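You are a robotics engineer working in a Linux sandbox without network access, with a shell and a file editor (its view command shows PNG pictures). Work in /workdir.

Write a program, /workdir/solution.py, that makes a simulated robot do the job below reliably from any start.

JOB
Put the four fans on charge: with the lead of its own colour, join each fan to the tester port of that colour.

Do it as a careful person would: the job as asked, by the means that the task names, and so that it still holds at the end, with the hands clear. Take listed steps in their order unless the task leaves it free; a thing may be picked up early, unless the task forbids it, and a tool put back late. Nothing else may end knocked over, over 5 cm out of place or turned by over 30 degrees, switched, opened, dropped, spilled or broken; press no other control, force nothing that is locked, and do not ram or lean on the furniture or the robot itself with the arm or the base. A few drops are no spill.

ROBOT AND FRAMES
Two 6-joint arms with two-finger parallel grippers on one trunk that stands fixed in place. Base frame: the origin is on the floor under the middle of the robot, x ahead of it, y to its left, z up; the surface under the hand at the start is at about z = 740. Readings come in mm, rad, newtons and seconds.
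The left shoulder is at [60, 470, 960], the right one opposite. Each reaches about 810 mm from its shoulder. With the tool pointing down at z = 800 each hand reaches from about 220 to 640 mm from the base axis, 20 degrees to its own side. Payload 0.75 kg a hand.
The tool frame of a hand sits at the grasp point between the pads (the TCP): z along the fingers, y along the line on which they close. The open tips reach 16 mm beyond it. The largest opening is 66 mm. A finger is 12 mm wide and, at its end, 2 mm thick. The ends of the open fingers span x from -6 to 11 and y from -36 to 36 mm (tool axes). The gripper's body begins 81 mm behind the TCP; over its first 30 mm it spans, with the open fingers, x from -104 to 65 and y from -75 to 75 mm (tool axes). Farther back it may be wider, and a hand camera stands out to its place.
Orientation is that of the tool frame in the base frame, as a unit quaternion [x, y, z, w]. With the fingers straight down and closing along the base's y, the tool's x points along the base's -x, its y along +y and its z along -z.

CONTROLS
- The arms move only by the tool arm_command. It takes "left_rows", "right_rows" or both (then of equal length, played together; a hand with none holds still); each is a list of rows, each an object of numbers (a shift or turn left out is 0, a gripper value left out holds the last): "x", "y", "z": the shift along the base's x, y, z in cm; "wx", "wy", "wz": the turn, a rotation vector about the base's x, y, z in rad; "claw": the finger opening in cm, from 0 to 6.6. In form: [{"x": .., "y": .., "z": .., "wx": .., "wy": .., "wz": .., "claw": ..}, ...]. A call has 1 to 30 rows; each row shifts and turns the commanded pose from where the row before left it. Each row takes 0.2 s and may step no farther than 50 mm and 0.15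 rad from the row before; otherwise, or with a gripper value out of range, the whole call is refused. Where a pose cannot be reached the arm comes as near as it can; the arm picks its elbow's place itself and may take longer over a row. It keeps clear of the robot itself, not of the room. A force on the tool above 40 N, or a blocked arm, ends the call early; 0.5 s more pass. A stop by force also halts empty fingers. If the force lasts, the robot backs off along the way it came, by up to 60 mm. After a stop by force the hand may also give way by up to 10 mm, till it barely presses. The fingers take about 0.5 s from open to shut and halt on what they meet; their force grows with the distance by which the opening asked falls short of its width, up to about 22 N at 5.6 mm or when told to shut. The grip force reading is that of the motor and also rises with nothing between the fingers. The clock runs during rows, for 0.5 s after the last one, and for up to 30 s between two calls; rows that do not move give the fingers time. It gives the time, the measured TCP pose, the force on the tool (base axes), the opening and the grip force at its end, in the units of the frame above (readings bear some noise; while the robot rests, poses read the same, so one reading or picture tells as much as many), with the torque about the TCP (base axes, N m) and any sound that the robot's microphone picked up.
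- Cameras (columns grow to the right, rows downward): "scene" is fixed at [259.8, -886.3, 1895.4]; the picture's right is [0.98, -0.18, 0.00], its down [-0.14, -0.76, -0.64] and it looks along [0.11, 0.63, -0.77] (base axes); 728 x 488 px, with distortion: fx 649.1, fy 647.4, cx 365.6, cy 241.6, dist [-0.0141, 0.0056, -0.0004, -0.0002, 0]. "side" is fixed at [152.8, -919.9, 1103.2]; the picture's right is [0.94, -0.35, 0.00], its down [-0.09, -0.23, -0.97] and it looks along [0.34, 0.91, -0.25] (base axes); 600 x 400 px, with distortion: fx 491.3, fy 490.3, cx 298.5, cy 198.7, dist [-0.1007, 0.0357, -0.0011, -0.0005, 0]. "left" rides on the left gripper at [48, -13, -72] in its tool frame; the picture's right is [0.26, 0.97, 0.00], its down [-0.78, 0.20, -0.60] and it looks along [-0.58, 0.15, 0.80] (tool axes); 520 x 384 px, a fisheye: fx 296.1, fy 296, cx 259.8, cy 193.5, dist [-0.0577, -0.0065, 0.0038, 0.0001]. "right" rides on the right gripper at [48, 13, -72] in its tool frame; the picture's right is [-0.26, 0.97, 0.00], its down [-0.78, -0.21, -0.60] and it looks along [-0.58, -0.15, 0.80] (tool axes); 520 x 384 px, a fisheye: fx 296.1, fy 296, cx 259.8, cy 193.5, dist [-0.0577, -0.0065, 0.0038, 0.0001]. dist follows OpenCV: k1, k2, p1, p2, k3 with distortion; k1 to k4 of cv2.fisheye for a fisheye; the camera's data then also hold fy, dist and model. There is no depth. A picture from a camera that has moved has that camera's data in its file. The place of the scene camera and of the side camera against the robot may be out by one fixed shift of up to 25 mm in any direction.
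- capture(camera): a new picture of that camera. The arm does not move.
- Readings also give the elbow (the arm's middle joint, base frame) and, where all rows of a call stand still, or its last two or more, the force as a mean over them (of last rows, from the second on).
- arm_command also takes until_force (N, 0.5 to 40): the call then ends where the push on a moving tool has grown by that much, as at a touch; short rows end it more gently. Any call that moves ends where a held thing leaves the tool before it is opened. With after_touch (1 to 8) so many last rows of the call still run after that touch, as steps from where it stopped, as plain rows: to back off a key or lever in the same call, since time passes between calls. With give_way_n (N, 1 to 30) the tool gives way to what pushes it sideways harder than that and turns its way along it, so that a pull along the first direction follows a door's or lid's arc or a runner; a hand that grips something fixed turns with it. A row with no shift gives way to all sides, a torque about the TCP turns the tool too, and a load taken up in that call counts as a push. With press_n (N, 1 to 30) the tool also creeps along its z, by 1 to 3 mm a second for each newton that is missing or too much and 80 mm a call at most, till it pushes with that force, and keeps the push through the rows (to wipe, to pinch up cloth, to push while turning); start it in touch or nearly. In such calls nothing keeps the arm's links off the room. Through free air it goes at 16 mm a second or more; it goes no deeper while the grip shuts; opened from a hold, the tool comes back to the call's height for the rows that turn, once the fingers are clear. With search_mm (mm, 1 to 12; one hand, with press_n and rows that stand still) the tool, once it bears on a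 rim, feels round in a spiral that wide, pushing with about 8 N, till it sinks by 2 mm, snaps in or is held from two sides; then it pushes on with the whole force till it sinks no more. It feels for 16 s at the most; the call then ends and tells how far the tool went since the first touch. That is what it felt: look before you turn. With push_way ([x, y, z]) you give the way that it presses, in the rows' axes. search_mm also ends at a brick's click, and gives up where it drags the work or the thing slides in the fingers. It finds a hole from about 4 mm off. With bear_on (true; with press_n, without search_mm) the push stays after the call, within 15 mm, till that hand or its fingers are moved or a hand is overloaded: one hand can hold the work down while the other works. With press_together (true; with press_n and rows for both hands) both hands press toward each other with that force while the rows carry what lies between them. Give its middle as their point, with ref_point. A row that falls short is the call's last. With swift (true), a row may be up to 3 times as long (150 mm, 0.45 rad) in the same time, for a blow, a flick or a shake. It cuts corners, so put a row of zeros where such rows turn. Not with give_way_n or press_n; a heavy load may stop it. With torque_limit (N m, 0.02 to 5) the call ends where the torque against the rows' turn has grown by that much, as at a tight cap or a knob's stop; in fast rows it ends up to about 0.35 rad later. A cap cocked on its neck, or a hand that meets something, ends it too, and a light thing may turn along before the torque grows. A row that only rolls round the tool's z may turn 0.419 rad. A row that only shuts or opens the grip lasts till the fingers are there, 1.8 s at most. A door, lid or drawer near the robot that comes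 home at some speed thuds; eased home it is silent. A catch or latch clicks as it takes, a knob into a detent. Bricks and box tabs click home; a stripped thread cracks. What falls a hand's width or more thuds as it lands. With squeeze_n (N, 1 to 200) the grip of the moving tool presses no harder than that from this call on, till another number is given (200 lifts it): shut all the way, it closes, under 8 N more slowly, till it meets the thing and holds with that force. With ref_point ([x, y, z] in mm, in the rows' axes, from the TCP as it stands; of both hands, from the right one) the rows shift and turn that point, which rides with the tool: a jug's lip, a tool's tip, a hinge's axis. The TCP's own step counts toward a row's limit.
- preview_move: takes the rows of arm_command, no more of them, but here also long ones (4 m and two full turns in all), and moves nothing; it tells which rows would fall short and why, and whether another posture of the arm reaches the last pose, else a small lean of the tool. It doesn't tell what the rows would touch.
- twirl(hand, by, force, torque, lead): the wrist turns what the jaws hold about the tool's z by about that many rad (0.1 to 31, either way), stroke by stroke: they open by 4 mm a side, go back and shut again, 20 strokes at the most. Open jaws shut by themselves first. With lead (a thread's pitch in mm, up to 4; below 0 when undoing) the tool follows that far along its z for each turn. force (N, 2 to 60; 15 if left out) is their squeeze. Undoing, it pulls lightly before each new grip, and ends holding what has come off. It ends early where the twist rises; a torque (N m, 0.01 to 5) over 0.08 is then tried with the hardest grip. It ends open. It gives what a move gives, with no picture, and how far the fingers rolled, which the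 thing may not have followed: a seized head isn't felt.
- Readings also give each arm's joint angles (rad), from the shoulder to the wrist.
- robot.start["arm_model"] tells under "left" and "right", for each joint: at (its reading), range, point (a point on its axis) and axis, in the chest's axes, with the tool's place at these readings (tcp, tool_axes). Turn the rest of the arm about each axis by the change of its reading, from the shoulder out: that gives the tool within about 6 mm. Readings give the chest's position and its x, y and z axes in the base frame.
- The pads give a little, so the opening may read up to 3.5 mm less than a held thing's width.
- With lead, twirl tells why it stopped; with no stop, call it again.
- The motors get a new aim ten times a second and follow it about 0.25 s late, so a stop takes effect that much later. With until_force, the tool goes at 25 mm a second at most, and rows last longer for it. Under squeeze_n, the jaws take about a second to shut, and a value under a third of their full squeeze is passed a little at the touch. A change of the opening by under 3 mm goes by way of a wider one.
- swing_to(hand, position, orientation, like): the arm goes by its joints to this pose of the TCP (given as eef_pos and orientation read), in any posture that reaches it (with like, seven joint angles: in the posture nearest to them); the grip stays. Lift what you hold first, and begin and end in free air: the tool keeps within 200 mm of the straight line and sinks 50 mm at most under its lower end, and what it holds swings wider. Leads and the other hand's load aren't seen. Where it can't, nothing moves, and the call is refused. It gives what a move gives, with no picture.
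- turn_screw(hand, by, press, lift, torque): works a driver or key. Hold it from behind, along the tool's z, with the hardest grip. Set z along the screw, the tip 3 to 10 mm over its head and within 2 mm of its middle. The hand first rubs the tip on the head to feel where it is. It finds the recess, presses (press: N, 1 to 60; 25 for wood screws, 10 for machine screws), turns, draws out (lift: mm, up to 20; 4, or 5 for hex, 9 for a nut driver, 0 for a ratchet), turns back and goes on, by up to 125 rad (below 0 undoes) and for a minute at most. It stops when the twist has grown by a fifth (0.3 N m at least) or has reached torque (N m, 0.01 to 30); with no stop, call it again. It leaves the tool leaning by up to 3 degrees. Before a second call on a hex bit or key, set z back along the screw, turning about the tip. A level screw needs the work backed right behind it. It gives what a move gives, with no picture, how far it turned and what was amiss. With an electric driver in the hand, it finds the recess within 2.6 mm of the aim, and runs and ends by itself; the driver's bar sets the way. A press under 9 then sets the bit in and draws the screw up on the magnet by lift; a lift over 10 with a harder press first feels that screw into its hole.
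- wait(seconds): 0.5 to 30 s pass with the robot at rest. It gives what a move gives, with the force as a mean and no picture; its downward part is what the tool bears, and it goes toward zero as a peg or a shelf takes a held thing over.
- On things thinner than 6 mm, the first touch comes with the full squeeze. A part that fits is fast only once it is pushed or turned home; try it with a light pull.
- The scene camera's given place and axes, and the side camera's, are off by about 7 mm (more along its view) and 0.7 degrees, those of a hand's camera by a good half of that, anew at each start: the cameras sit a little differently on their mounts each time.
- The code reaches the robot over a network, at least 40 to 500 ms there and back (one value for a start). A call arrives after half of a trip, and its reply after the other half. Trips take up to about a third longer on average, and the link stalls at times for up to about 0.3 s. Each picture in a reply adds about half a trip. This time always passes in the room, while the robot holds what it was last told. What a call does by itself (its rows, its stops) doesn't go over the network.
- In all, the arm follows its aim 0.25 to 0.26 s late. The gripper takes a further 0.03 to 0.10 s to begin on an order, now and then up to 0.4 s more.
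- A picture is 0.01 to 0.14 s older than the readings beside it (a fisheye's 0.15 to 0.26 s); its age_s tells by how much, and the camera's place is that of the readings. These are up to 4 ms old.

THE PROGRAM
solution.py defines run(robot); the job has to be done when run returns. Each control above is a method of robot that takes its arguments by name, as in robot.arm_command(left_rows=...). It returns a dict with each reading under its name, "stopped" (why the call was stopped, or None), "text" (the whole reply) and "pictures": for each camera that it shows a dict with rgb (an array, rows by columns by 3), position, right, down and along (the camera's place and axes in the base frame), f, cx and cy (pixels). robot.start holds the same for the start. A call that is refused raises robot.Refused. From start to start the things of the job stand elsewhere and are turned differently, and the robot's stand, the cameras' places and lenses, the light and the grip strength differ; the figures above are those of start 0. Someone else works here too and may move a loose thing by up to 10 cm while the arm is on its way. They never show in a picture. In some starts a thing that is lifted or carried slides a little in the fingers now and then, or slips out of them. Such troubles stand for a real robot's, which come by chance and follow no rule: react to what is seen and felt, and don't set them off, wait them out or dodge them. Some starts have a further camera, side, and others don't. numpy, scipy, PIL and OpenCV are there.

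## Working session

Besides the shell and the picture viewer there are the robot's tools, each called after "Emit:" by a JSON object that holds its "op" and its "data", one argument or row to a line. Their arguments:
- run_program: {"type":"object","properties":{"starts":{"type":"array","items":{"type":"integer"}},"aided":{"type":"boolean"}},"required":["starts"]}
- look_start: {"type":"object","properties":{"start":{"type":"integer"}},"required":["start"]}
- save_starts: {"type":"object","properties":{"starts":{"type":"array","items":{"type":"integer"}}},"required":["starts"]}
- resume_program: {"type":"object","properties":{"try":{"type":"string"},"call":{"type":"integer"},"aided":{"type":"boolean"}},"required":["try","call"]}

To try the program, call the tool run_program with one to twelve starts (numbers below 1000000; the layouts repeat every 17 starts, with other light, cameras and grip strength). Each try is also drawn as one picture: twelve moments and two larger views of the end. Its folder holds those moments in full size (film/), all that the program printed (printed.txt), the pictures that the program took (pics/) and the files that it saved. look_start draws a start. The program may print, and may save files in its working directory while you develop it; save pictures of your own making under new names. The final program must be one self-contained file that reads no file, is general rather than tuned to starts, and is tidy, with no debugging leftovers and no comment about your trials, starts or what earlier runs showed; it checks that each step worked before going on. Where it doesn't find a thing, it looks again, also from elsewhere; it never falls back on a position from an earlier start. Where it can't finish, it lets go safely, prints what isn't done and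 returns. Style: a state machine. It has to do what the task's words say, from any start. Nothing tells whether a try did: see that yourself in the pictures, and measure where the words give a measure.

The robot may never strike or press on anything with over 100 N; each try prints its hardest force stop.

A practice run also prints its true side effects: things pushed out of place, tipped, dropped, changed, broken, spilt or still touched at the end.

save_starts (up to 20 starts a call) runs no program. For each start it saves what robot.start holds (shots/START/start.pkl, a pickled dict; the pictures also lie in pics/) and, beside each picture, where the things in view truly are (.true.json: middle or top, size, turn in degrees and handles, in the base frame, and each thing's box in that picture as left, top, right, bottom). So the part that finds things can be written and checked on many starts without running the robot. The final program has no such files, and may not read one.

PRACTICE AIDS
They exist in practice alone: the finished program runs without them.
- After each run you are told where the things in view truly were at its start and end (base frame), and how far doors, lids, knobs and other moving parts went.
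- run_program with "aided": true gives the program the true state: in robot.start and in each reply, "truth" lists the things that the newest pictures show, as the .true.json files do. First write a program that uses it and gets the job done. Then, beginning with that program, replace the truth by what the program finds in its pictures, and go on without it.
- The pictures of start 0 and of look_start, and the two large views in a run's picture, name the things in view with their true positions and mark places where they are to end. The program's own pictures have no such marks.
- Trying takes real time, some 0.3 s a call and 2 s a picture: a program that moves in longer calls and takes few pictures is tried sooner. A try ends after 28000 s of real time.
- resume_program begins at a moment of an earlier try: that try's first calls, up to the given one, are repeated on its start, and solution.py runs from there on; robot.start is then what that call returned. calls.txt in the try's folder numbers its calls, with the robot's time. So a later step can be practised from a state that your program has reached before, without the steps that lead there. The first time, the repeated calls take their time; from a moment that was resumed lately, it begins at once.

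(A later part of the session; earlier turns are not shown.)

```bash
cd /workdir; cat src/f_find.py src/g_skills.py
```

```text
# ---------------------------------------------------------------- finding things

TILTS = [(0, np.pi / 2), (0.45, 0), (-0.25, 0), (0.3, 0.7), (0.3, -0.7)]  # Pitch and roll.


def spread(*deviations):
    return np.diag(np.square(deviations))


def find_mount(shots, mount):
    """The camera's true pose on the hand, from pictures of the fingers at known openings."""
    grid = np.stack(np.meshgrid(*[np.arange(-13, 13.1)] * 3), -1).reshape(-1, 3)
    score = 0
    for view, opening in shots:
        edges = finger_edges(opening)
        normals = edges.outline(view, mount)[1]
        pixels = view.project(edges.point - grid[:, None], mount)
        light = np.log(cv2.GaussianBlur(view.image.mean(2), (0, 0), 1) + 0.05)
        score = score + (sample(light, pixels + 3 * normals) - sample(light, pixels - 3 * normals)).sum(1)
    mount, covariance = shifted(mount, grid[score.argmax()]), spread(3, 3, 3, 0.005, 0.005, 0.005)
    shares = []
    for view, opening in shots:
        fit = fit_edges(view, finger_edges(opening), lambda step: nudged(mount, step), covariance, (5, 3, 2, 2))
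        mount = nudged(mount, fit.step)
        covariance = np.linalg.inv(np.linalg.inv(covariance) + 0.5 * fit.information)
        shares.append(fit.matched.mean())
    return mount if np.mean(shares) > 0.6 else None


def find_plates(view):
    """The middle pixel of each port's plate that shows whole: a coloured rectangle on black."""
    plates = {}
    for colour in HUES:
        for contour in cv2.findContours(view.colour_mask(colour), cv2.RETR_EXTERNAL, cv2.CHAIN_APPROX_NONE)[0]:
            if len(contour) < 40 or not sample(view.usable, contour[:, 0], smooth=False).all():
                continue
            middle = view.on_plane(contour[:, 0].mean(0), 2, PORT_Z)
            outline = view.on_plane(contour[:, 0], 0, middle[0])
            width, height = np.ptp(outline[:, 1:], axis=0)
            fill = cv2.contourArea(outline[:, 1:].astype(np.float32)) / max(width * height, 1)
            around = sample(view.hsv, view.project(middle + 1.3 * (outline - middle)))[:, 2]
            if 26 < width < 54 and 20 < height < 48 and fill > 0.7 and np.percentile(around, 70) < 0.5:
                plates[colour] = view.project(0.5 * (outline.min(0) + outline.max(0)))
    return plates


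def read_fan_colour(view, y):
    """The colour of the fan at this place, or None if it does not show clearly."""
    face = view.hull_mask([box_corners(HANDLE_XS[:1], (y - 10, y + 10), (115, HEAD_Z + 10))])
    counts = {colour: int((view.colour_mask(colour, 0.17) & face & view.usable).sum()) for colour in HUES}
    first, second = sorted(counts, key=counts.get, reverse=True)[:2]
    return first if counts[first] > 0.3 * face.sum() + 40 + 3 * counts[second] else None


def resting(shape, place, yaw, pitch=0.0, roll=0.0):
    """The pose of a plug that touches a level surface at a place."""
    rotation = turn(yaw * Z) @ turn(pitch * Y) @ turn(roll * X)
    return frame(rotation, place + depth_of(shape, rotation) * Z)


def level_grid(middle, half):
    steps = np.arange(-half, half + 0.01)
    return np.stack(np.meshgrid(middle[0] + steps, middle[1] + steps, middle[2]), -1)[:, :, 0]


def plug_seeds(view, mask, height):
    """Places at a height where the colour lies too broad to be cable."""
    eye, above = view.pose[:3, 3], view.pose[2, 3] - height
    if above < 20 or not mask.any():
        return []
    points = level_grid(np.r_[eye[:2] + 0.5 * above * view.pose[:2, 2], height], 1.8 * above)
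    flat = sample(mask, view.project(points), smooth=False)
    flat &= np.linalg.norm(points - eye, axis=-1) < 2.4 * above
    depth = cv2.GaussianBlur(cv2.distanceTransform(flat, cv2.DIST_L2, 5), (0, 0), 1.2)
    seeds = []
    while depth.max() > 3.4 and len(seeds) < 8:
        row, column = np.unravel_index(depth.argmax(), depth.shape)
        seeds.append(points[row, column])
        cv2.circle(depth, (int(column), int(row)), 12, 0, -1)
    return seeds


def rough_plug_poses(view, evidence, seed):
    """The places and headings near a seed at which a plug's outline suits the colour best."""
    shape = PLUGS["narrow"]._replace(width=14.5)
    patch = sample(evidence, view.project(level_grid(seed, 46)))
    slant = (seed - view.pose[:3, 3])[:2] / (view.pose[2, 3] - seed[2])
    results = []
    for yaw in np.radians(np.arange(0, 360, 10)):
        parts = []
        for solid in (plug_body(shape), plug_sleeve(shape)):
            points = solid @ turn(yaw * Z).T
            corners = np.round((points[:, :2] + points[:, 2:] * slant + 36) * 16).astype(np.int32)
            parts.append(cv2.fillConvexPoly(np.zeros((73, 73), np.uint8), cv2.convexHull(corners), 1, shift=4))
        body, sleeve = parts
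        template = np.where(body, 1, np.where(sleeve, 2, np.where(grown(body, 4) > grown(sleeve, 2), -0.7, 0)))
        scores = cv2.matchTemplate(patch, template.astype(np.float32), cv2.TM_CCORR)
        row, column = np.unravel_index(scores.argmax(), scores.shape)
        results.append((scores.max(), seed + (column - 10, row - 10, 0), yaw))
    first = max(results, key=lambda result: result[0])
    second = max((r for r in results if abs(wrap(r[2] - first[2])) > 0.6), key=lambda result: result[0])
    return [first[1:], second[1:]]


def fit_plug(view, plug, covariance, reaches, mask, hidden=0.4):
    """Fit a plug's outline to its colour, starting from where it is. The score tells how well it suits the picture."""
    shape, step = PLUGS[plug.kind], np.zeros(6)

    def place_camera(step):
        return inverse(nudged(plug.pose, step)) @ view.pose

    for stage in (reaches, (2, 2)):
        camera = place_camera(step)
        past_sleeve = view.without(view.hull_mask([plug_sleeve(shape)], camera, margin=2))
        edges = plug_edges(shape, plug.colour, camera[:3, 3])
        fit = fit_edges(past_sleeve, edges, place_camera, covariance, stage, step, mask)
        step = fit.step
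    camera = place_camera(step)
    body, sleeve = (view.hull_mask([solid], camera) for solid in (plug_body(shape), plug_sleeve(shape)))
    outline = fit.matched.sum() / max(fit.seen.sum(), (1 - hidden) * len(fit.seen))
    score = outline * min(1, view.share(mask, body) / 0.85) ** 2
    score *= min(1, 0.25 + view.share(mask, sleeve & (1 - grown(body, 1))))
    return plug._replace(pose=nudged(plug.pose, step), score=score, distance=np.linalg.norm(camera[:3, 3]))


def fit_lying_plug(view, colour, kinds, seed, level, mask):
    """The plug that suits the colour round a seed best. If none that lies flat does, it may be tilted or on its side."""
    scale = view.focal[0] / np.linalg.norm(seed - view.pose[:3, 3])
    guesses = rough_plug_poses(view, (2.0 * mask - view.usable).astype(np.float32), seed)

    def best_fit(tilts, covariance):
        fits = []
        for (place, yaw), kind, tilt in product(guesses, kinds, tilts):
            pose = resting(PLUGS[kind], np.r_[place[:2], level], yaw, *tilt)
            ray = place - view.pose[:3, 3]
            pose[:2, 3] += ray[:2] * (pose[2, 3] - place[2]) / ray[2]
            fits.append(fit_plug(view, Plug(colour, kind, pose), covariance, (2 + 1.5 * scale, 2 + 0.5 * scale), mask))
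        return max(fits, key=lambda plug: plug.score)

    flat = best_fit([(0, 0)], spread(3, 3, 1.2, 0.02, 0.02, 0.12))
    if flat.score > 0.72:
        return flat
    tilted = best_fit(TILTS, spread(3, 3, 2, 0.15, 0.15, 0.15))
    return max(flat, tilted._replace(score=tilted.score - 0.2), key=lambda plug: plug.score)


def find_plugs(view, colour, kinds, level):
    """The plugs of this colour and these kinds that lie at a level in this picture, the clearest first."""
    view = view.past_other_leads(colour)
    mask = view.lead_mask(colour) & view.usable
    plugs = []
    for seed in plug_seeds(view, mask, level + 4.5):
        clear = [plug for plug in plugs if plug.score > 0.7]
        if len(clear) == len(kinds):
            break
        if all(np.linalg.norm(carry(inverse(plug.pose), seed) / (24, 9, 99)) > 1 for plug in clear):
            plugs.append(fit_lying_plug(view, colour, kinds, seed, level, mask))
    plugs.sort(key=lambda plug: -plug.score)
    return [plug for i, plug in enumerate(plugs)
            if plug.score > 0.42 and all(gap_between(plug.pose, other.pose) > 12 for other in plugs[:i])]


def fit_held_plug(view, held, mount):
    """The plug in the fingers as this picture shows it. It is told from the paler fans by its own saturation."""
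    view = view.past_other_leads(held.colour)
    view.pose = inverse(held.pose) @ mount
    around = view.hull_mask([plug_body(PLUGS[held.kind])], margin=8) & view.usable & view.lead_mask(held.colour)
    mask = view.colour_mask(held.colour, 0.82 * np.percentile(np.r_[view.hsv[around > 0, 1], 0.5], 75))

    def fit(start):
        return fit_plug(view, held._replace(pose=start), spread(2, 0.4, 1, 0.015, 0.06, 0.015), (8, 4), mask, 0.65)

    best = fit(np.eye(4))
    if best.score < 0.8:
        starts = [frame(turn(pitch * Y), (x, 0, z)) for x, z, pitch in product((-6, 0, 6), (-4, 0, 4), (-0.3, 0, 0.3))]
        other = max(map(fit, starts), key=lambda plug: plug.score)
        best = other if other.score > best.score + 0.12 else best
    # The plug's distance shows only by its size, so a small change along the line of sight is mostly noise.
    rise, sight = best.pose[2, 3], view.pose[:3, 3]
    noise = 0.6 * rise / max(sight[2], 25) * sight if abs(rise) < 2.2 else 0
    return best._replace(pose=held.pose @ shifted(best.pose, -noise))


def shows_plug(view, plug):
    """Whether a plug's colour fills the place where it should be; None if too little of that place shows."""
    view = view.past_other_leads(plug.colour)
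    body, sleeve = (view.hull_mask([solid]) for solid in plug_solids(plug))
    if np.count_nonzero(body & view.usable) < 0.4 * np.count_nonzero(body) + 20:
        return None
    if level_of(plug) < HOLDER_TOP:
        return view.share(view.lead_mask(plug.colour), body) > 0.66
    # In front of its fan, a plug stands out only by being more vivid.
    handle = view.hull_mask([box_corners(HANDLE_XS[:1], plug.pose[1, 3] + (-17, 17), (100, 145))])
    vividness = view.hsv[..., 1] * view.hsv[..., 2] * view.colour_mask(plug.colour, 0.1)
    inside, beside = (vividness[(part & view.usable) > 0] for part in (body, handle & (1 - grown(body | sleeve, 3))))
    return bool(np.median(inside) > 1.6 * np.median(beside)) if len(beside) else None


class TableMap:
    """What the hand cameras have shown of the table: where the plugs lie and where each lead runs."""

    PITCH = 5.0
    SURE_DISTANCE = 180.0  # From farther off, the two ends of a lead can be mistaken for each other.

    def __init__(self, room):
        self.room = room
        xs, ys = np.arange(-230, 301, self.PITCH), np.arange(-600, 601, self.PITCH)
        self.cells = np.stack(np.meshgrid(xs, ys, [2.0]), -1)[:, :, 0]
        self.open = room.distance(self.cells.reshape(-1, 3)).reshape(len(ys), len(xs)) > 0
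        self.unseen = self.open.copy()
        self.traces = {colour: np.zeros_like(self.open) for colour in HUES}
        self.plugs = []
        self.hints = {}

    def distances(self, place):
        return np.linalg.norm(self.cells[..., :2] - place[:2], axis=-1)

    def cell_of(self, place):
        return np.unravel_index(self.distances(place).argmin(), self.open.shape)

    def note(self, view):
        view = view.without(view.hull_mask(fan_solids(), margin=2))
        table = view.without(view.hull_mask(tester_solids((0, TESTER_DEPTH), (0, TESTER_TOP)), margin=2))
        top = view.without(1 - view.hull_mask(tester_solids((0, TESTER_DEPTH), (TESTER_TOP + 2, TESTER_TOP + 14))))
        eye, pixels = view.pose[:3, 3], view.project(self.cells)
        shown = sample(table.usable, pixels, smooth=False) > 0
        shown &= np.linalg.norm(self.cells - eye, axis=-1) < min(420, 2.3 * eye[2])
        clear = cv2.erode(shown.astype(np.uint8), disc(5)) > 0
        self.unseen &= ~clear
        for colour in HUES:
            self.traces[colour][shown] = sample(grown(view.lead_mask(colour), 2), pixels, smooth=False)[shown]
            kinds = [kind for kind in PLUGS if (colour, kind) not in self.room.seated]
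            found = kinds and find_plugs(table, colour, kinds, 0) + find_plugs(top, colour, kinds, TESTER_TOP)
            found = sorted(found, key=lambda plug: -plug.score)[:len(kinds)]
            self.forget(lambda old: old.colour == colour and (
                clear[self.cell_of(old.pose[:3, 3])] or any(gap_between(old.pose, new.pose) < 12 for new in found)))
            self.plugs = found + self.plugs

    def forget(self, stale):
        """Drop the sightings that are stale, and keep their places as hints for the next search."""
        self.hints.update({plug[:2]: plug.pose[:3, 3] for plug in reversed(self.plugs) if stale(plug)})
        self.plugs = [plug for plug in self.plugs if not stale(plug)]

    def find(self, colour, kind):
        """The newest clear sighting of this plug, or else one that may have been taken for the lead's other end."""
        plugs = [plug for plug in self.plugs if plug.colour == colour]
        others = sum(plug.kind != kind for plug in plugs) + ((colour, OTHER_END[kind]) in self.room.seated)
        fitting = [plug for plug in plugs if plug.kind == kind or others > 1 and plug.distance > self.SURE_DISTANCE]
        return min(fitting, key=lambda plug: (plug.kind != kind, plug.score < 0.6), default=None)

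    def likeliest(self, missing, start):
        """The unseen spot where these plugs are likeliest to be, or None. It counts as seen from now on."""
        weights = np.zeros(self.open.shape, np.float32)
        for colour, kind in missing:
            weight = 0.05 + (cv2.distanceTransform(1 - self.traces[colour].astype(np.uint8), cv2.DIST_L2, 3) < 14)
            if (colour, kind) in self.hints:
                weight = weight + 6 * np.exp(-0.5 * (self.distances(self.hints[colour, kind]) / 70) ** 2)
            weights += weight * (self.room.slack(Plug(colour, kind, None), self.cells) > -90)
        weights = cv2.GaussianBlur(weights * self.unseen, (0, 0), 12) * self.unseen / (400 + self.distances(start))
        if weights.max() <= 0:
            return None
        spot = self.cells.reshape(-1, 3)[weights.argmax()]
        self.unseen &= self.distances(spot) > 45
        return spot

    def free_radius(self, plug):
        """How far each cell is from other leads, from other plugs and from the edge of the open table."""
        taken = ~self.open | np.any([trace for colour, trace in self.traces.items() if colour != plug.colour], 0)
        for other in self.plugs:
            taken |= self.distances(other.pose[:3, 3]) < 20
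        return self.PITCH * cv2.distanceTransform(np.pad(1 - taken.astype(np.uint8), 1), cv2.DIST_L2, 5)[1:-1, 1:-1]

    def neighbours(self, plug):
        return [other for other in self.plugs if gap_between(other.pose, plug.pose) > 9]

    def hems_in(self, plug, opening):
        """Whether another plug lies where the fingers have to come down."""
        beside = np.linspace(PLUGS[plug.kind].width / 2, opening / 2 + 2, 4)
        points = carry(plug.pose, box_corners((-9, -3, 3), np.r_[-beside, beside], [0]))
        return any((np.abs(carry(inverse(other.pose), points)) < (21, PLUGS[other.kind].width / 2, 9)).all(1).any()
                   for other in self.neighbours(plug))
# ---------------------------------------------------------------- getting about and taking bearings

PARK_HEIGHT, CRUISE_HEIGHT = 290.0, 170.0

# Fingertips, heading and lean of the left hand; the right hand's are mirrored.
CALIBRATION_VIEWS = [((-110, 90, 110), 0.0, LEAN), ((-90, 200, 120), -0.44, 0.17), ((-100, 60, 150), 0.44, 0.35)]


class Surveyor:
    """Moves the arms about and finds out where the bench stands."""

    def __init__(self, robot):
        self.robot = robot
        self.arms = {side: Arm(robot, side) for side in ("left", "right")}
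        self.bench_place, self.room = None, None
        self.port_colours, self.fan_colours = None, [None] * len(FAN_YS)

    def parking_pose(self, arm):
        return arm.calibration.bench @ hand_pose((300, arm.sign * 420, TABLE_Z + PARK_HEIGHT))

    def clear_start(self, arm):
        """Rise above the fans, wherever they stand, and go to the arm's own side."""
        raised = shifted(arm.pose, max(0, PARK_HEIGHT - arm.tip[2]) * Z)
        arm.move(raised, self.parking_pose(arm))

    def park(self, arm):
        goal = self.parking_pose(arm)
        return gap_between(arm.pose, goal) < 70 or any(self.go(arm, goal, CRUISE_HEIGHT, 66) for _ in range(3))

    def travel(self, arm, goal, height=CRUISE_HEIGHT, opening=None):
        """Go to a pose by a free way, with the other arm parked. Tells whether the arm got there."""
        parked = all(self.park(other) for other in self.arms.values() if other is not arm)
        return parked and self.go(arm, goal, height, opening)

    def go(self, arm, goal, height, opening):
        arm.slop = np.eye(4)
        path = self.room.route(arm, goal, max(arm.opening, opening or 0), height)
        return path is not None and arm.follow(path, opening, stride=30 if arm.held else 40, rest=1)

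    def calibrate(self, arm):
        """Find the camera on the hand and the bench in the camera, then refine both from further poses."""
        if not (any(self.measure_mount(arm) for _ in range(3)) and self.find_bench(arm)):
            return False
        for (x, y, z), yaw, lean in CALIBRATION_VIEWS:
            if self.travel(arm, hand_pose((x, arm.sign * y, z), arm.sign * yaw, lean), z):
                self.track(arm, arm.look(), (10, 6, 3, 2, 2))
        return True

    def measure_mount(self, arm):
        shots = []
        for opening in (30, 66):
            arm.grip(opening)
            shots.append((arm.capture(), arm.opening))
        mount = find_mount(shots, arm.read_mount)
        if mount is not None:
            arm.mount = mount
        return mount is not None

    def find_bench(self, arm):
        """Sweep the camera along the table until all the ports have shown, and take a first bearing."""
        arm.calibration.reset(TABLE_Z * Z)
        arm.slop = np.eye(4)
        middle = 50 if self.bench_place is None else self.bench_place[1]
        places = {}
        for aside in (20, -70, 120, -160, 220, 20):
            arm.move(hand_pose((295, middle + arm.sign * aside, 160), 0, np.radians(34)), rest=1)
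            view = arm.look()
            plates = find_plates(view)
            places.update({colour: view.on_plane(pixel, 2, PORT_Z) for colour, pixel in plates.items()})
            if len(places) == len(PORT_YS):
                self.port_colours = sorted(places, key=lambda colour: -places[colour][1])
                self.bench_place = np.mean(list(places.values()), 0) * (1, 1, 0) + TABLE_Z * Z
                self.room = Room(STAND_EDGE - self.bench_place[0])
            if self.port_colours and len(plates) >= 2 and self.take_bearing(arm, view, plates):
                return True
        return False

    def take_bearing(self, arm, view, plates):
        points = np.array([(0, PORT_YS[self.port_colours.index(colour)], PORT_Z) for colour in plates])
        pixels = np.array(list(plates.values()))
        calibration = arm.calibration
        calibration.reset(self.bench_place)
        pose, jacobian = calibration.predict(arm.angles, view.read_tool, arm.mount)
        root = np.linalg.cholesky(jacobian @ calibration.covariance @ jacobian.T)
        result = least_squares(lambda u: np.r_[(view.project(points, nudged(pose, root @ u)) - pixels).ravel(), u],
                               np.zeros(6))
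        view.pose = nudged(pose, root @ result.x)
        if result.cost < 40:
            self.read_fans(view)
            if self.track(arm, view, (12, 8, 4, 2, 2), root @ result.x):
                return True
        calibration.reset(TABLE_Z * Z)
        return False

    def read_fans(self, view):
        self.fan_colours = [colour or read_fan_colour(view, y) for colour, y in zip(self.fan_colours, FAN_YS)]

    def track(self, arm, view, reaches=(5, 3, 2, 2), start=None):
        """Find the camera's true pose from the edges of the bench, and learn from it."""
        calibration = arm.calibration
        pose, jacobian = calibration.predict(arm.angles, view.read_tool, arm.mount)
        covariance = jacobian @ calibration.covariance @ jacobian.T + calibration.SLOP
        edges = bench_edges(pose[:3, 3], self.port_colours, self.fan_colours)
        fit = fit_edges(self.past_plugs(arm, view), edges, lambda step: nudged(pose, step), covariance, reaches, start)
        if fit.matched.sum() < max(30, 0.55 * fit.seen.sum()):
            return False
        calibration.update(jacobian, fit.information, fit.pull)
        view.pose = nudged(pose, fit.step)
        arm.slop = inverse(calibration.true_pose(arm.angles, view.read_tool)) @ view.pose @ inverse(arm.mount)
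        self.read_fans(view)
        return True

    def past_plugs(self, arm, view):
        """The part of a picture that no plug in a socket or in the fingers hides."""
        plugs = list(self.room.seated.values())
        if arm.held:
            plugs.append(arm.held._replace(pose=view.pose @ inverse(arm.mount) @ arm.held.pose))
        return view.without(view.hull_mask([solid for plug in plugs for solid in plug_solids(plug, 25)], margin=3))

    def seat_of(self, colour, kind):
        """The pose of a plug in its socket."""
        ys, colours = (PORT_YS, self.port_colours) if kind == "wide" else (FAN_YS, self.fan_colours)
        return seated_pose(kind, ys[colours.index(colour)])

    def fan_shift(self, arm, view, colour):
        """How far a fan's socket is from its usual place: the fan stands loose in its holder."""
        edges = bench_edges(view.pose[:3, 3], self.port_colours, [c if c == colour else None for c in self.fan_colours])
        edges.items = [item for item in edges.items if item[-1].split()[0] in ("handle", "socket", "head")]
        seat = self.seat_of(colour, "narrow")
        view = self.past_plugs(arm, view)
        fit = fit_edges(view, edges.done(), lambda step: seat @ inverse(nudged(seat, step)) @ view.pose,
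                        spread(1.5, 1.5, 0.5, 0.02, 0.03, 0.03), (6, 4, 2, 2))
        mouth = PLUGS["narrow"].length / 2 * X
        return carry(nudged(seat, fit.step), mouth) - carry(seat, mouth)
```

```bash
cd /workdir; cat src/h_hands.py src/i_job.py
```

```text
# ---------------------------------------------------------------- handling the plugs

SQUEEZE = 0.9  # By so much the opening reads less than the width of a held plug.
CARRY_HEIGHTS = {"wide": 70.0, "narrow": CRUISE_HEIGHT}
LAYING_OPENING = 36.0
CARRIER = hand_pose((0, 0, 0), 0, LEAN)


class Worker(Surveyor):
    """The things that a hand can do with a plug. Each tells whether it worked."""

    map = None

    def look(self, arm):
        view = arm.look()
        self.map.note(self.past_plugs(arm, view))
        return view

    def look_at(self, spot):
        for arm in sorted(self.arms.values(), key=lambda arm: np.linalg.norm(arm.shoulder - spot)):
            pose = self.room.viewpoint(arm, spot)
            if pose is not None and self.travel(arm, pose, opening=66):
                self.look(arm)
                return

    def search(self, wanted, looks):
        """Look at the likeliest places until these plugs have all shown."""
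        self.map.unseen = self.map.open.copy()
        spot = min((arm.tip for arm in self.arms.values()), key=lambda tip: tip[2])
        for _ in range(looks):
            spot = self.map.likeliest([key for key in wanted if not self.map.find(*key)], spot)
            if spot is None:
                break
            self.look_at(spot)

    def arms_for(self, colour, kind):
        """The arms that reach this plug's socket."""
        pose = shifted(CARRIER, self.seat_of(colour, kind)[:3, 3] + (-GRIP_BEHIND, 0, -PLUGS[kind].height / 2))
        return [arm for arm in self.arms.values() if all(arm.posture_for(shifted(pose, x * X)) is not None for x in (-75, 6))]

    def plugging_grip(self, plug):
        return cheapest(self.room.plugging_grip(arm, plug) for arm in self.arms_for(*plug[:2]))

    def any_grip(self, plug, opening):
        return cheapest(self.room.any_grip(arm, plug, opening) for arm in self.arms.values()
                        if np.linalg.norm(plug.pose[:3, 3] - arm.shoulder) < 800)

    def straddle(self, grip, plug):
        """Bring the fingers down on both sides of a plug. Gives the plug as it then shows, or None.

        They open only just above it, so that no lead that arches over it gets between them.
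        """
        arm, shape = grip.arm, PLUGS[plug.kind]
        hold = inverse(footprint(plug.pose)) @ grip.pose
        for _ in range(3):
            goal = footprint(plug.pose) @ hold
            above = shifted(goal, (2 * depth_of(shape, plug.pose[:3, :3]) + 6) * Z)
            if not (arm.move(above, stride=12) and arm.grip(grip.opening) and arm.settle(goal, 1.5)):
                return None
            view = arm.look().past_other_leads(plug.colour)
            seen = fit_plug(view, plug, spread(3, 3, 0.5, 0.03, 0.05, 0.1), (14, 8, 4), view.lead_mask(plug.colour))
            if seen.score < 0.4:
                return plug
            plug = seen
            along, aside, up = carry(inverse(footprint(plug.pose)), arm.tip) - carry(hold, TIP)
            if -5 < along < 3.5 and abs(aside) < (grip.opening - shape.width) / 2 - 1.5 and up < 3.5:
                return plug
            arm.move(shifted(arm.pose, 20 * Z), touching=True)
        return None

    def grasp(self, arm, plug):
        """Shut the fingers on the plug between them and lift it, unless they have caught more or less than that."""
        shape = PLUGS[plug.kind]
        if not (arm.grip(0, rest=3) and shape.height - 2 < arm.opening + SQUEEZE < shape.width + 1.4):
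            return False
        across = arm.pose[:3, 1] * np.sign(arm.pose[:3, 1] @ footprint(plug.pose)[:3, 1])
        place = plug.pose[:3, 3] - across * ((plug.pose[:3, 3] - arm.tip) @ across)
        place[2] = carry(arm.pose, finger_points(arm.opening))[:, 2].min() + shape.height / 2 + 0.2
        pose = frame(turn(np.arctan2(-across[0], across[1]) * Z), place)
        arm.held = plug._replace(pose=inverse(arm.pose) @ pose)
        self.map.forget(lambda other: gap_between(other.pose, plug.pose) < 9)
        arm.move(hover_over(arm.pose), stride=15)
        return self.still_holds(arm)

    def still_holds(self, arm):
        """Whether the fingers have anything between them. If not, the plug is to be sought below them."""
        if arm.held and arm.opening < 2:
            self.map.hints[arm.held[:2]] = arm.tip
            self.let_go(arm, 30)
        return arm.held is not None

    def let_go(self, arm, opening):
        """Open the fingers and draw them off. The lead's other end may have been dragged along meanwhile."""
        if arm.held:
            colour, arm.held = arm.held.colour, None
            self.map.forget(lambda plug: plug.colour == colour)
        arm.grip(opening)
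        arm.move(hover_over(arm.pose), stride=20)

    def holds_by_sides(self, arm):
        return abs(arm.opening + SQUEEZE - PLUGS[arm.held.kind].width) < 1.4

    def holds_well(self, arm, view):
        """Whether this picture shows the plug sitting in the fingers so that it can be plugged in."""
        plug = fit_held_plug(view, arm.held, arm.mount)
        if plug.score > 0.45:
            arm.held = plug
        ahead, _, height, _, pitch, _ = step_to(CARRIER @ arm.held.pose, np.eye(4))
        return self.holds_by_sides(arm) and -4.3 < ahead < 11 and -1 < height < 11 and -0.22 < pitch < 0.33

    def plugging_pose(self, arm, place):
        """The tool pose with the held plug's nose at a place, and as straight as the room under the heads allows."""
        askew = step_to(CARRIER @ arm.held.pose, np.eye(4))[3:]
        rotation = turn(-np.clip(askew, (-0.04, -0.06, -0.05), (0.04, 0.2, 0.05))) @ CARRIER[:3, :3]
        return frame(rotation, place - rotation @ nose_of(arm.held))

    def mouth_of(self, plug):
        return carry(self.seat_of(*plug[:2]), PLUGS[plug.kind].length / 2 * X)

    def waiting_pose(self, arm):
        return self.plugging_pose(arm, self.mouth_of(arm.held) - 62 * X)

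    def bring_to_socket(self, arm):
        return self.travel(arm, self.waiting_pose(arm), CARRY_HEIGHTS[arm.held.kind])

    def back_off(self, arm):
        arm.relax()
        arm.move(shifted(arm.pose, -20 * X), stride=5, touching=True)
        arm.move(self.waiting_pose(arm), stride=15, rest=1)

    def line_up(self, arm, offset):
        """Come up to the socket and measure where it is. Gives the place that the nose has to enter, or None."""
        mouth = self.mouth_of(arm.held) + offset
        if not (arm.run_up(self.plugging_pose(arm, mouth - 22 * X), -30 * X) and arm.creep(nose_of(arm.held), mouth - 12 * X)):
            return None
        view = arm.look()
        if not (self.track(arm, view) and self.holds_well(arm, view)):
            return None
        return mouth + self.fan_shift(arm, view, arm.held.colour) if arm.held.kind == "narrow" else mouth

    def push_home(self, arm, mouth):
        """Creep into the socket and push ever harder till the plug snaps in; give up where it bears on the rim."""
        nose, idle_force = nose_of(arm.held), arm.force[0]
        arm.heard.discard("snap")
        if not all(arm.creep(nose, mouth + depth * X) for depth in (-6, -1.5, 3)):
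            return False
        for _ in range(10):
            entered = carry(arm.pose, nose)[0] - mouth[0] > 2.8
            too_hard = idle_force - arm.force[0] > (26 if entered else 12)
            if "snap" in arm.heard or too_hard or not arm.push(nose, X, 3 * X):
                break
        return "snap" in arm.heard

    def leave_in_socket(self, arm):
        plug = Plug(*arm.held[:2], self.seat_of(*arm.held[:2]))
        arm.relax()
        self.let_go(arm, 28)
        arm.move(shifted(arm.pose, (-30, 0, 40)))
        self.room.seated[plug[:2]] = plug

    def draw_out(self, arm):
        """Take the held plug far out to the side and then high up, which draws the other end into the open."""
        side = np.sign(arm.tip[1])
        for place in ((110, side * 540, 70), (-30, side * 540, 430)):
            goals = [shifted(arm.pose, place - arm.tip), hand_pose(place, 0, LEAN), hand_pose(place)]
            goal = next((goal for goal in goals if arm.posture_for(goal) is not None), None)
            if goal is None or not self.travel(arm, goal, place[2]):
                return False
        return True

    def laying_costs(self, plug, cells, free):
        """Good places for a plug are free, close by, handy for both arms, and stretch the cable if it twists the plug."""
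        slack = self.room.slack(plug, cells)
        costs = np.abs(np.linalg.norm(cells - plug.pose[:3, 3], axis=1) - 70) / 150 + np.maximum(0, 50 - free) / 12
        costs += np.maximum(0, 15 - slack) + np.maximum(0, cells[:, 0] - 40) / 120
        if plug.kind == "narrow":
            costs += 3 * under_arches(cells)
        if not lies_flat(plug):
            costs += np.minimum(slack, 300) / 80
        return np.where((free > 20) & (np.abs(cells[:, 1]) < 480), costs, np.inf)

    def handy_place(self, grip, plug, tilt):
        """The hand's pose for laying the held plug where a good plugging grip can be had, heading away from its cable."""
        cells = self.map.cells[::5, ::5].reshape(-1, 3) * (1, 1, 0)
        costs = self.laying_costs(plug, cells, self.map.free_radius(plug)[::5, ::5].ravel())
        source = carry(footprint((self.room.anchor_of(plug) or plug).pose), -130 * X)
        away = np.arctan2(cells[:, 1] - source[1], cells[:, 0] - source[0])
        hand = inverse(shifted(footprint(plug.pose), level_of(plug) * Z)) @ grip.pose
        hand = frame(turn(tilt * X), 15 * abs(tilt) * Z) @ hand
        inserters, opening = self.arms_for(*plug[:2]), PLUGS[plug.kind].width + 17

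        def cost(cell, yaw):
            return costs[cell] + 0.35 * abs(wrap(yaw - yaw_of(plug.pose))) + 0.7 * abs(wrap(yaw - away[cell]))

        choices = product(np.flatnonzero(costs < 12), np.arange(16) * np.pi / 8)
        for cell, yaw in sorted(choices, key=lambda choice: cost(*choice)):
            pose = frame(turn(yaw * Z), cells[cell]) @ hand
            pickups = [hand_pose(cells[cell] + ahead * heading(yaw), yaw + skew, LEAN)
                       for ahead, skew in ((0, 0), (15, 0.3), (15, -0.3))]
            if (any(all(self.room.room_at(arm, pickup, opening) > 14 for pickup in pickups) for arm in inserters)
                    and self.room.check_grip(grip.arm, pose, LAYING_OPENING, 0) and self.glide_to(grip.arm, pose)):
                return pose
        return None

    def glide_to(self, arm, pose):
        """Poses on a way down that draws the held plug forward, so that its cable comes to lie flat; None if blocked."""
        back = 45 * Z - 70 * heading(yaw_of(pose @ arm.held.pose))
        poses = [shifted(pose, share * back + 12 * Z) for share in (1, 0.5, 0)]
        postures = [arm.posture_for(pose) for pose in poses]
        if any(angles is None or self.room.clearance(arm, angles, arm.opening) < 8 for angles in postures):
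            return None
        return poses if np.abs(np.diff(postures, axis=0)).max() < 0.6 else None

    def lay_down(self, arm, pose):
        way = self.glide_to(arm, pose) or [hover_over(pose), shifted(pose, 12 * Z)]
        if not (self.travel(arm, way[0], CARRY_HEIGHTS["wide"]) and arm.move(*way[1:], stride=15)):
            return False
        arm.settle(pose, -1)
        self.map.hints[arm.held[:2]] = arm.tip
        self.let_go(arm, LAYING_OPENING)
        return True

    def drag(self, grip, plug):
        """Press on a plug with shut fingers and slide it to where it has more room."""
        arm, place = grip.arm, plug.pose[:3, 3]
        others = [other.pose[:3, 3] for other in self.map.neighbours(plug)]

        def worth(shift):
            way = place + np.linspace(0.3, 1, 4)[:, None] * shift
            room = min(self.room.room_at(arm, shifted(grip.pose, share * shift), 0) for share in (0.35, 0.7, 1))
            if room < 4 or self.room.distance(way + 3 * Z).min() < 6 or self.room.slack(plug, way[-1]) < -30:
                return -np.inf
            apart = np.min([np.full(4, 45.0)] + [np.linalg.norm(way - other, axis=1) for other in others], 0)
            return min(room, 50) + min(self.room.distance(way[-1:])[0], 70) + apart.mean() + apart.min()

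        shift = max((length * heading(yaw) for length in (90, 50) for yaw in np.arange(12) * np.pi / 6), key=worth)
        if np.isinf(worth(shift)):
            return False
        pressed = shifted(grip.pose, -9 * Z)
        done = (arm.move(shifted(grip.pose, 8 * Z), stride=14) and arm.move(pressed, stride=6, touching=True)
                and arm.move(shifted(pressed, shift), stride=12, touching=True))
        self.map.forget(lambda other: other.colour == plug.colour)
        self.map.hints[plug[:2]] = arm.tip
        arm.move(hover_over(arm.pose), stride=15, touching=True)
        return done

    def empty_sockets(self):
        """The plugs that should be in their sockets and that the pictures show to be gone."""
        verdicts = {key: [] for key in self.room.seated}
        for side, aside in product((1, -1), (110, 55, 170)):
            keys = [key for key, plug in self.room.seated.items() if side * plug.pose[1, 3] > 0 and not any(verdicts[key])]
            pose = hand_pose((-70, side * aside, 200), 0, 0.1)
            for arm in sorted(self.arms.values(), key=lambda arm: np.linalg.norm(arm.shoulder - pose[:3, 3])):
                if keys and self.travel(arm, pose, 200, opening=66):
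                    view = arm.look()
                    self.track(arm, view)
                    for key in keys:
                        verdicts[key].append(shows_plug(view, self.room.seated[key]))
                    break
        return [key for key, shown in verdicts.items() if False in shown and True not in shown]


# ---------------------------------------------------------------- the state machine

MOST_SETBACKS = 12
NOSE_OFFSETS = [(0, 0, 0), (0, 0, 0), (0, 0, 1.3), (0, 0, -1.3)]
TOPPLING_ROLL = 0.65


class Job(Worker):
    """Each state is a method that does one step, checks it and gives the next state."""

    def __init__(self, robot):
        super().__init__(robot)
        self.order = [(colour, kind) for kind in PLUGS for colour in HUES]
        self.setbacks, self.misses, self.topples = Counter(), Counter(), Counter()
        self.key = self.plug = self.grip = self.purpose = None
        self.inspected = False

    def setback(self, weight, state=None):
        """Count a setback against the plug in hand, and go on with a state or choose afresh."""
        self.setbacks[self.key] += weight
        return state or self.choose

    def prepare(self):
        for arm in self.arms.values():
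            self.clear_start(arm)
        for arm in self.arms.values():
            if not any(self.calibrate(arm) for _ in range(2)):
                print("The %s hand's camera did not find the tester." % arm.side)
                return self.finish
            self.park(arm)
        if set(self.fan_colours) != set(HUES):
            print("The colours of the fans did not show.")
            return self.finish
        return self.survey

    def survey(self):
        """Find the leads. The wide plugs go first, inner leads before outer; then the narrow ones, topmost first."""
        self.map = TableMap(self.room)
        self.search(self.order, 12)
        ys = {plug.colour: plug.pose[1, 3] for plug in self.map.plugs}
        colours = sorted(HUES, key=lambda colour: (ys.get(colour, 0) < 0, abs(ys.get(colour, np.inf))))
        self.order = [(colour, "wide") for colour in colours] + [(colour, "narrow") for colour in colours[::-1]]
        return self.choose

    def plugs_left(self):
        return [key for key in self.order if key not in self.room.seated and self.setbacks[key] < MOST_SETBACKS]

    def lying_in_front(self):
        """The narrow plugs that lie where leads will arch over them."""
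        plugs = filter(None, (self.sighting(*key) for key in self.plugs_left() if key[1] == "narrow"))
        return [plug[:2] for plug in plugs if under_arches(plug.pose[:3, 3])]

    def choose(self):
        left = self.plugs_left()
        if any("pop" in arm.heard for arm in self.arms.values()) or not (left or self.inspected):
            return self.inspect
        if not left:
            return self.finish
        self.inspected = False
        if all(kind == "narrow" for _, kind in left):
            self.search(left, 5)
        in_front = self.lying_in_front()
        self.key = min(left, key=lambda key: (key[1] == "narrow", self.setbacks[key] // 6, key not in in_front))
        return self.find

    def find(self):
        """Look for the plug, and for the other end of its lead, by which it can be drawn out if it is hidden."""
        colour, kind = self.key
        ends = [(colour, end) for end in (kind, OTHER_END[kind]) if (colour, end) not in self.room.seated]
        self.search(ends[:1], 14)
        self.search(ends[1:], 3)
        self.plug = next(filter(None, (self.sighting(*end) for end in ends)), None)
        return self.approach if self.plug else self.setback(3)

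    def sighting(self, colour, kind):
        plug = self.map.find(colour, kind)
        return plug and plug._replace(kind=kind)

    def plan(self, plug):
        """The purpose and the grip: plug it in, else lay it elsewhere, else drag it into the open."""
        opening = PLUGS[plug.kind].width + (12 if lies_flat(plug) else 20)
        if self.misses[plug[:2]] < 2 and not self.map.hems_in(plug, opening):
            in_front = self.lying_in_front()
            must_wait = plug[:2] != self.key or self.key in in_front and len(in_front) > 1
            grip = lies_flat(plug) and not must_wait and self.plugging_grip(plug)
            if grip and not self.map.hems_in(plug, grip.opening):
                return self.deliver, grip
            grip = self.any_grip(plug, opening)
            if grip:
                return self.relocate, grip
        return self.free, self.any_grip(plug, 0)

    def approach(self):
        """Hover over the plug with shut fingers and look at it closely. Someone may have moved it meanwhile."""
        expected = self.plug
        if self.setbacks[self.key] >= MOST_SETBACKS:
            return self.choose
        self.purpose, self.grip = self.plan(expected)
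        if self.grip is None:
            self.misses[expected[:2]] = 0
            self.plug = self.sighting(expected.colour, OTHER_END[expected.kind])
            if self.plug and expected[:2] == self.key:
                return self.approach
            self.map.forget(lambda plug: plug.colour == expected.colour)
            return self.setback(3)
        if not self.travel(self.grip.arm, hover_over(self.grip.pose), opening=0):
            return self.setback(1)
        self.map.forget(lambda plug: gap_between(plug.pose, expected.pose) < 9)
        view = self.look(self.grip.arm)
        self.plug = self.sighting(*expected[:2]) or shows_plug(view, expected) and expected
        if not self.plug:
            return self.setback(0.5)
        if not self.adjust_grip(expected):
            return self.setback(0.5, self.approach)
        return self.free if self.purpose == self.free else self.pick

    def adjust_grip(self, expected):
        """Fit the planned grip to the plug as it now shows. Tells whether that plan still serves."""
        purposes = [self.deliver, self.relocate, self.free]
        harder = purposes.index(self.plan(self.plug)[0]) - purposes.index(self.purpose)
        if harder > 0 or harder < 0 and expected.distance > self.map.SURE_DISTANCE:
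            return False
        now, before = footprint(self.plug.pose), footprint(expected.pose)
        leeway = 1 + self.setbacks[self.key] / 3
        if gap_between(now, before) > 14 * leeway or abs(wrap(yaw_of(now) - yaw_of(before))) > 0.2 * leeway:
            return False
        pose = shifted(now @ inverse(before) @ self.grip.pose, (level_of(self.plug) - level_of(expected)) * Z)
        self.grip = self.grip._replace(pose=pose)
        return self.room.room_at(self.grip.arm, pose, self.grip.opening) > 1

    def free(self):
        self.misses[self.plug[:2]] = 0
        return self.setback(0.5 if self.drag(self.grip, self.plug) else 2)

    def pick(self):
        arm = self.grip.arm
        plug = self.straddle(self.grip, self.plug)
        if plug is None or not self.grasp(arm, plug):
            self.let_go(arm, self.grip.opening)
            self.map.forget(lambda other: other.colour == self.plug.colour)
            self.misses[self.plug[:2]] += 1
            return self.setback(1)
        mate = self.sighting(plug.colour, OTHER_END[plug.kind])
        if not (self.room.anchor_of(plug) or mate and (self.plugging_grip(mate) or self.any_grip(mate, 26))):
            self.draw_out(arm)
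        if not self.still_holds(arm):
            return self.setback(0.5)
        return self.purpose if self.holds_by_sides(arm) else self.relocate

    def relocate(self):
        """Lay the plug where it can be taken afresh. One that stood on its side is let go tilted, so that it topples."""
        arm, tilt = self.grip.arm, 0.0
        if arm.opening + SQUEEZE < PLUGS[arm.held.kind].height + 1.4:
            self.topples[self.key] += 1
            tilt = TOPPLING_ROLL * (-1) ** self.topples[self.key]
        for pose in (self.handy_place(self.grip, self.plug, tilt), self.grip.pose, self.grip.pose):
            if pose is not None and self.still_holds(arm):
                self.lay_down(arm, pose)
        if self.still_holds(arm):
            self.let_go(arm, LAYING_OPENING)
        return self.setback(0.5)

    def deliver(self):
        arm = self.grip.arm
        arrived = self.bring_to_socket(arm)
        if not self.still_holds(arm):
            return self.setback(0.5)
        return self.insert if arrived else self.setback(1, self.relocate)

    def insert(self):
        arm = self.grip.arm
        for offset in NOSE_OFFSETS:
            view = arm.look()
            self.track(arm, view)
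            if not self.holds_well(arm, view):
                break
            mouth = self.line_up(arm, offset)
            if mouth is not None and self.push_home(arm, mouth):
                self.leave_in_socket(arm)
                return self.choose
            if self.still_holds(arm):
                self.back_off(arm)
            if not self.still_holds(arm):
                return self.setback(0.5)
        return self.setback(1, self.relocate)

    def inspect(self):
        """See that each plug is still in its socket. One that has come out is left to do again."""
        for arm in self.arms.values():
            arm.heard.clear()
        for key in self.empty_sockets():
            self.map.hints[key] = self.room.seated.pop(key).pose[:3, 3] * (0, 1, 0) - 50 * X
            self.setbacks[key] += 1
        self.inspected = True
        return self.choose

    def finish(self):
        for arm in self.arms.values():
            if self.room:
                self.park(arm)
        for colour, kind in self.order:
            if not self.room or (colour, kind) not in self.room.seated:
                print("Not done: the %s plug of the %s lead is not in its socket." % (kind, colour))
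        return None


def run(robot):
    state = Job(robot).prepare
    while state:
        state = state()
```

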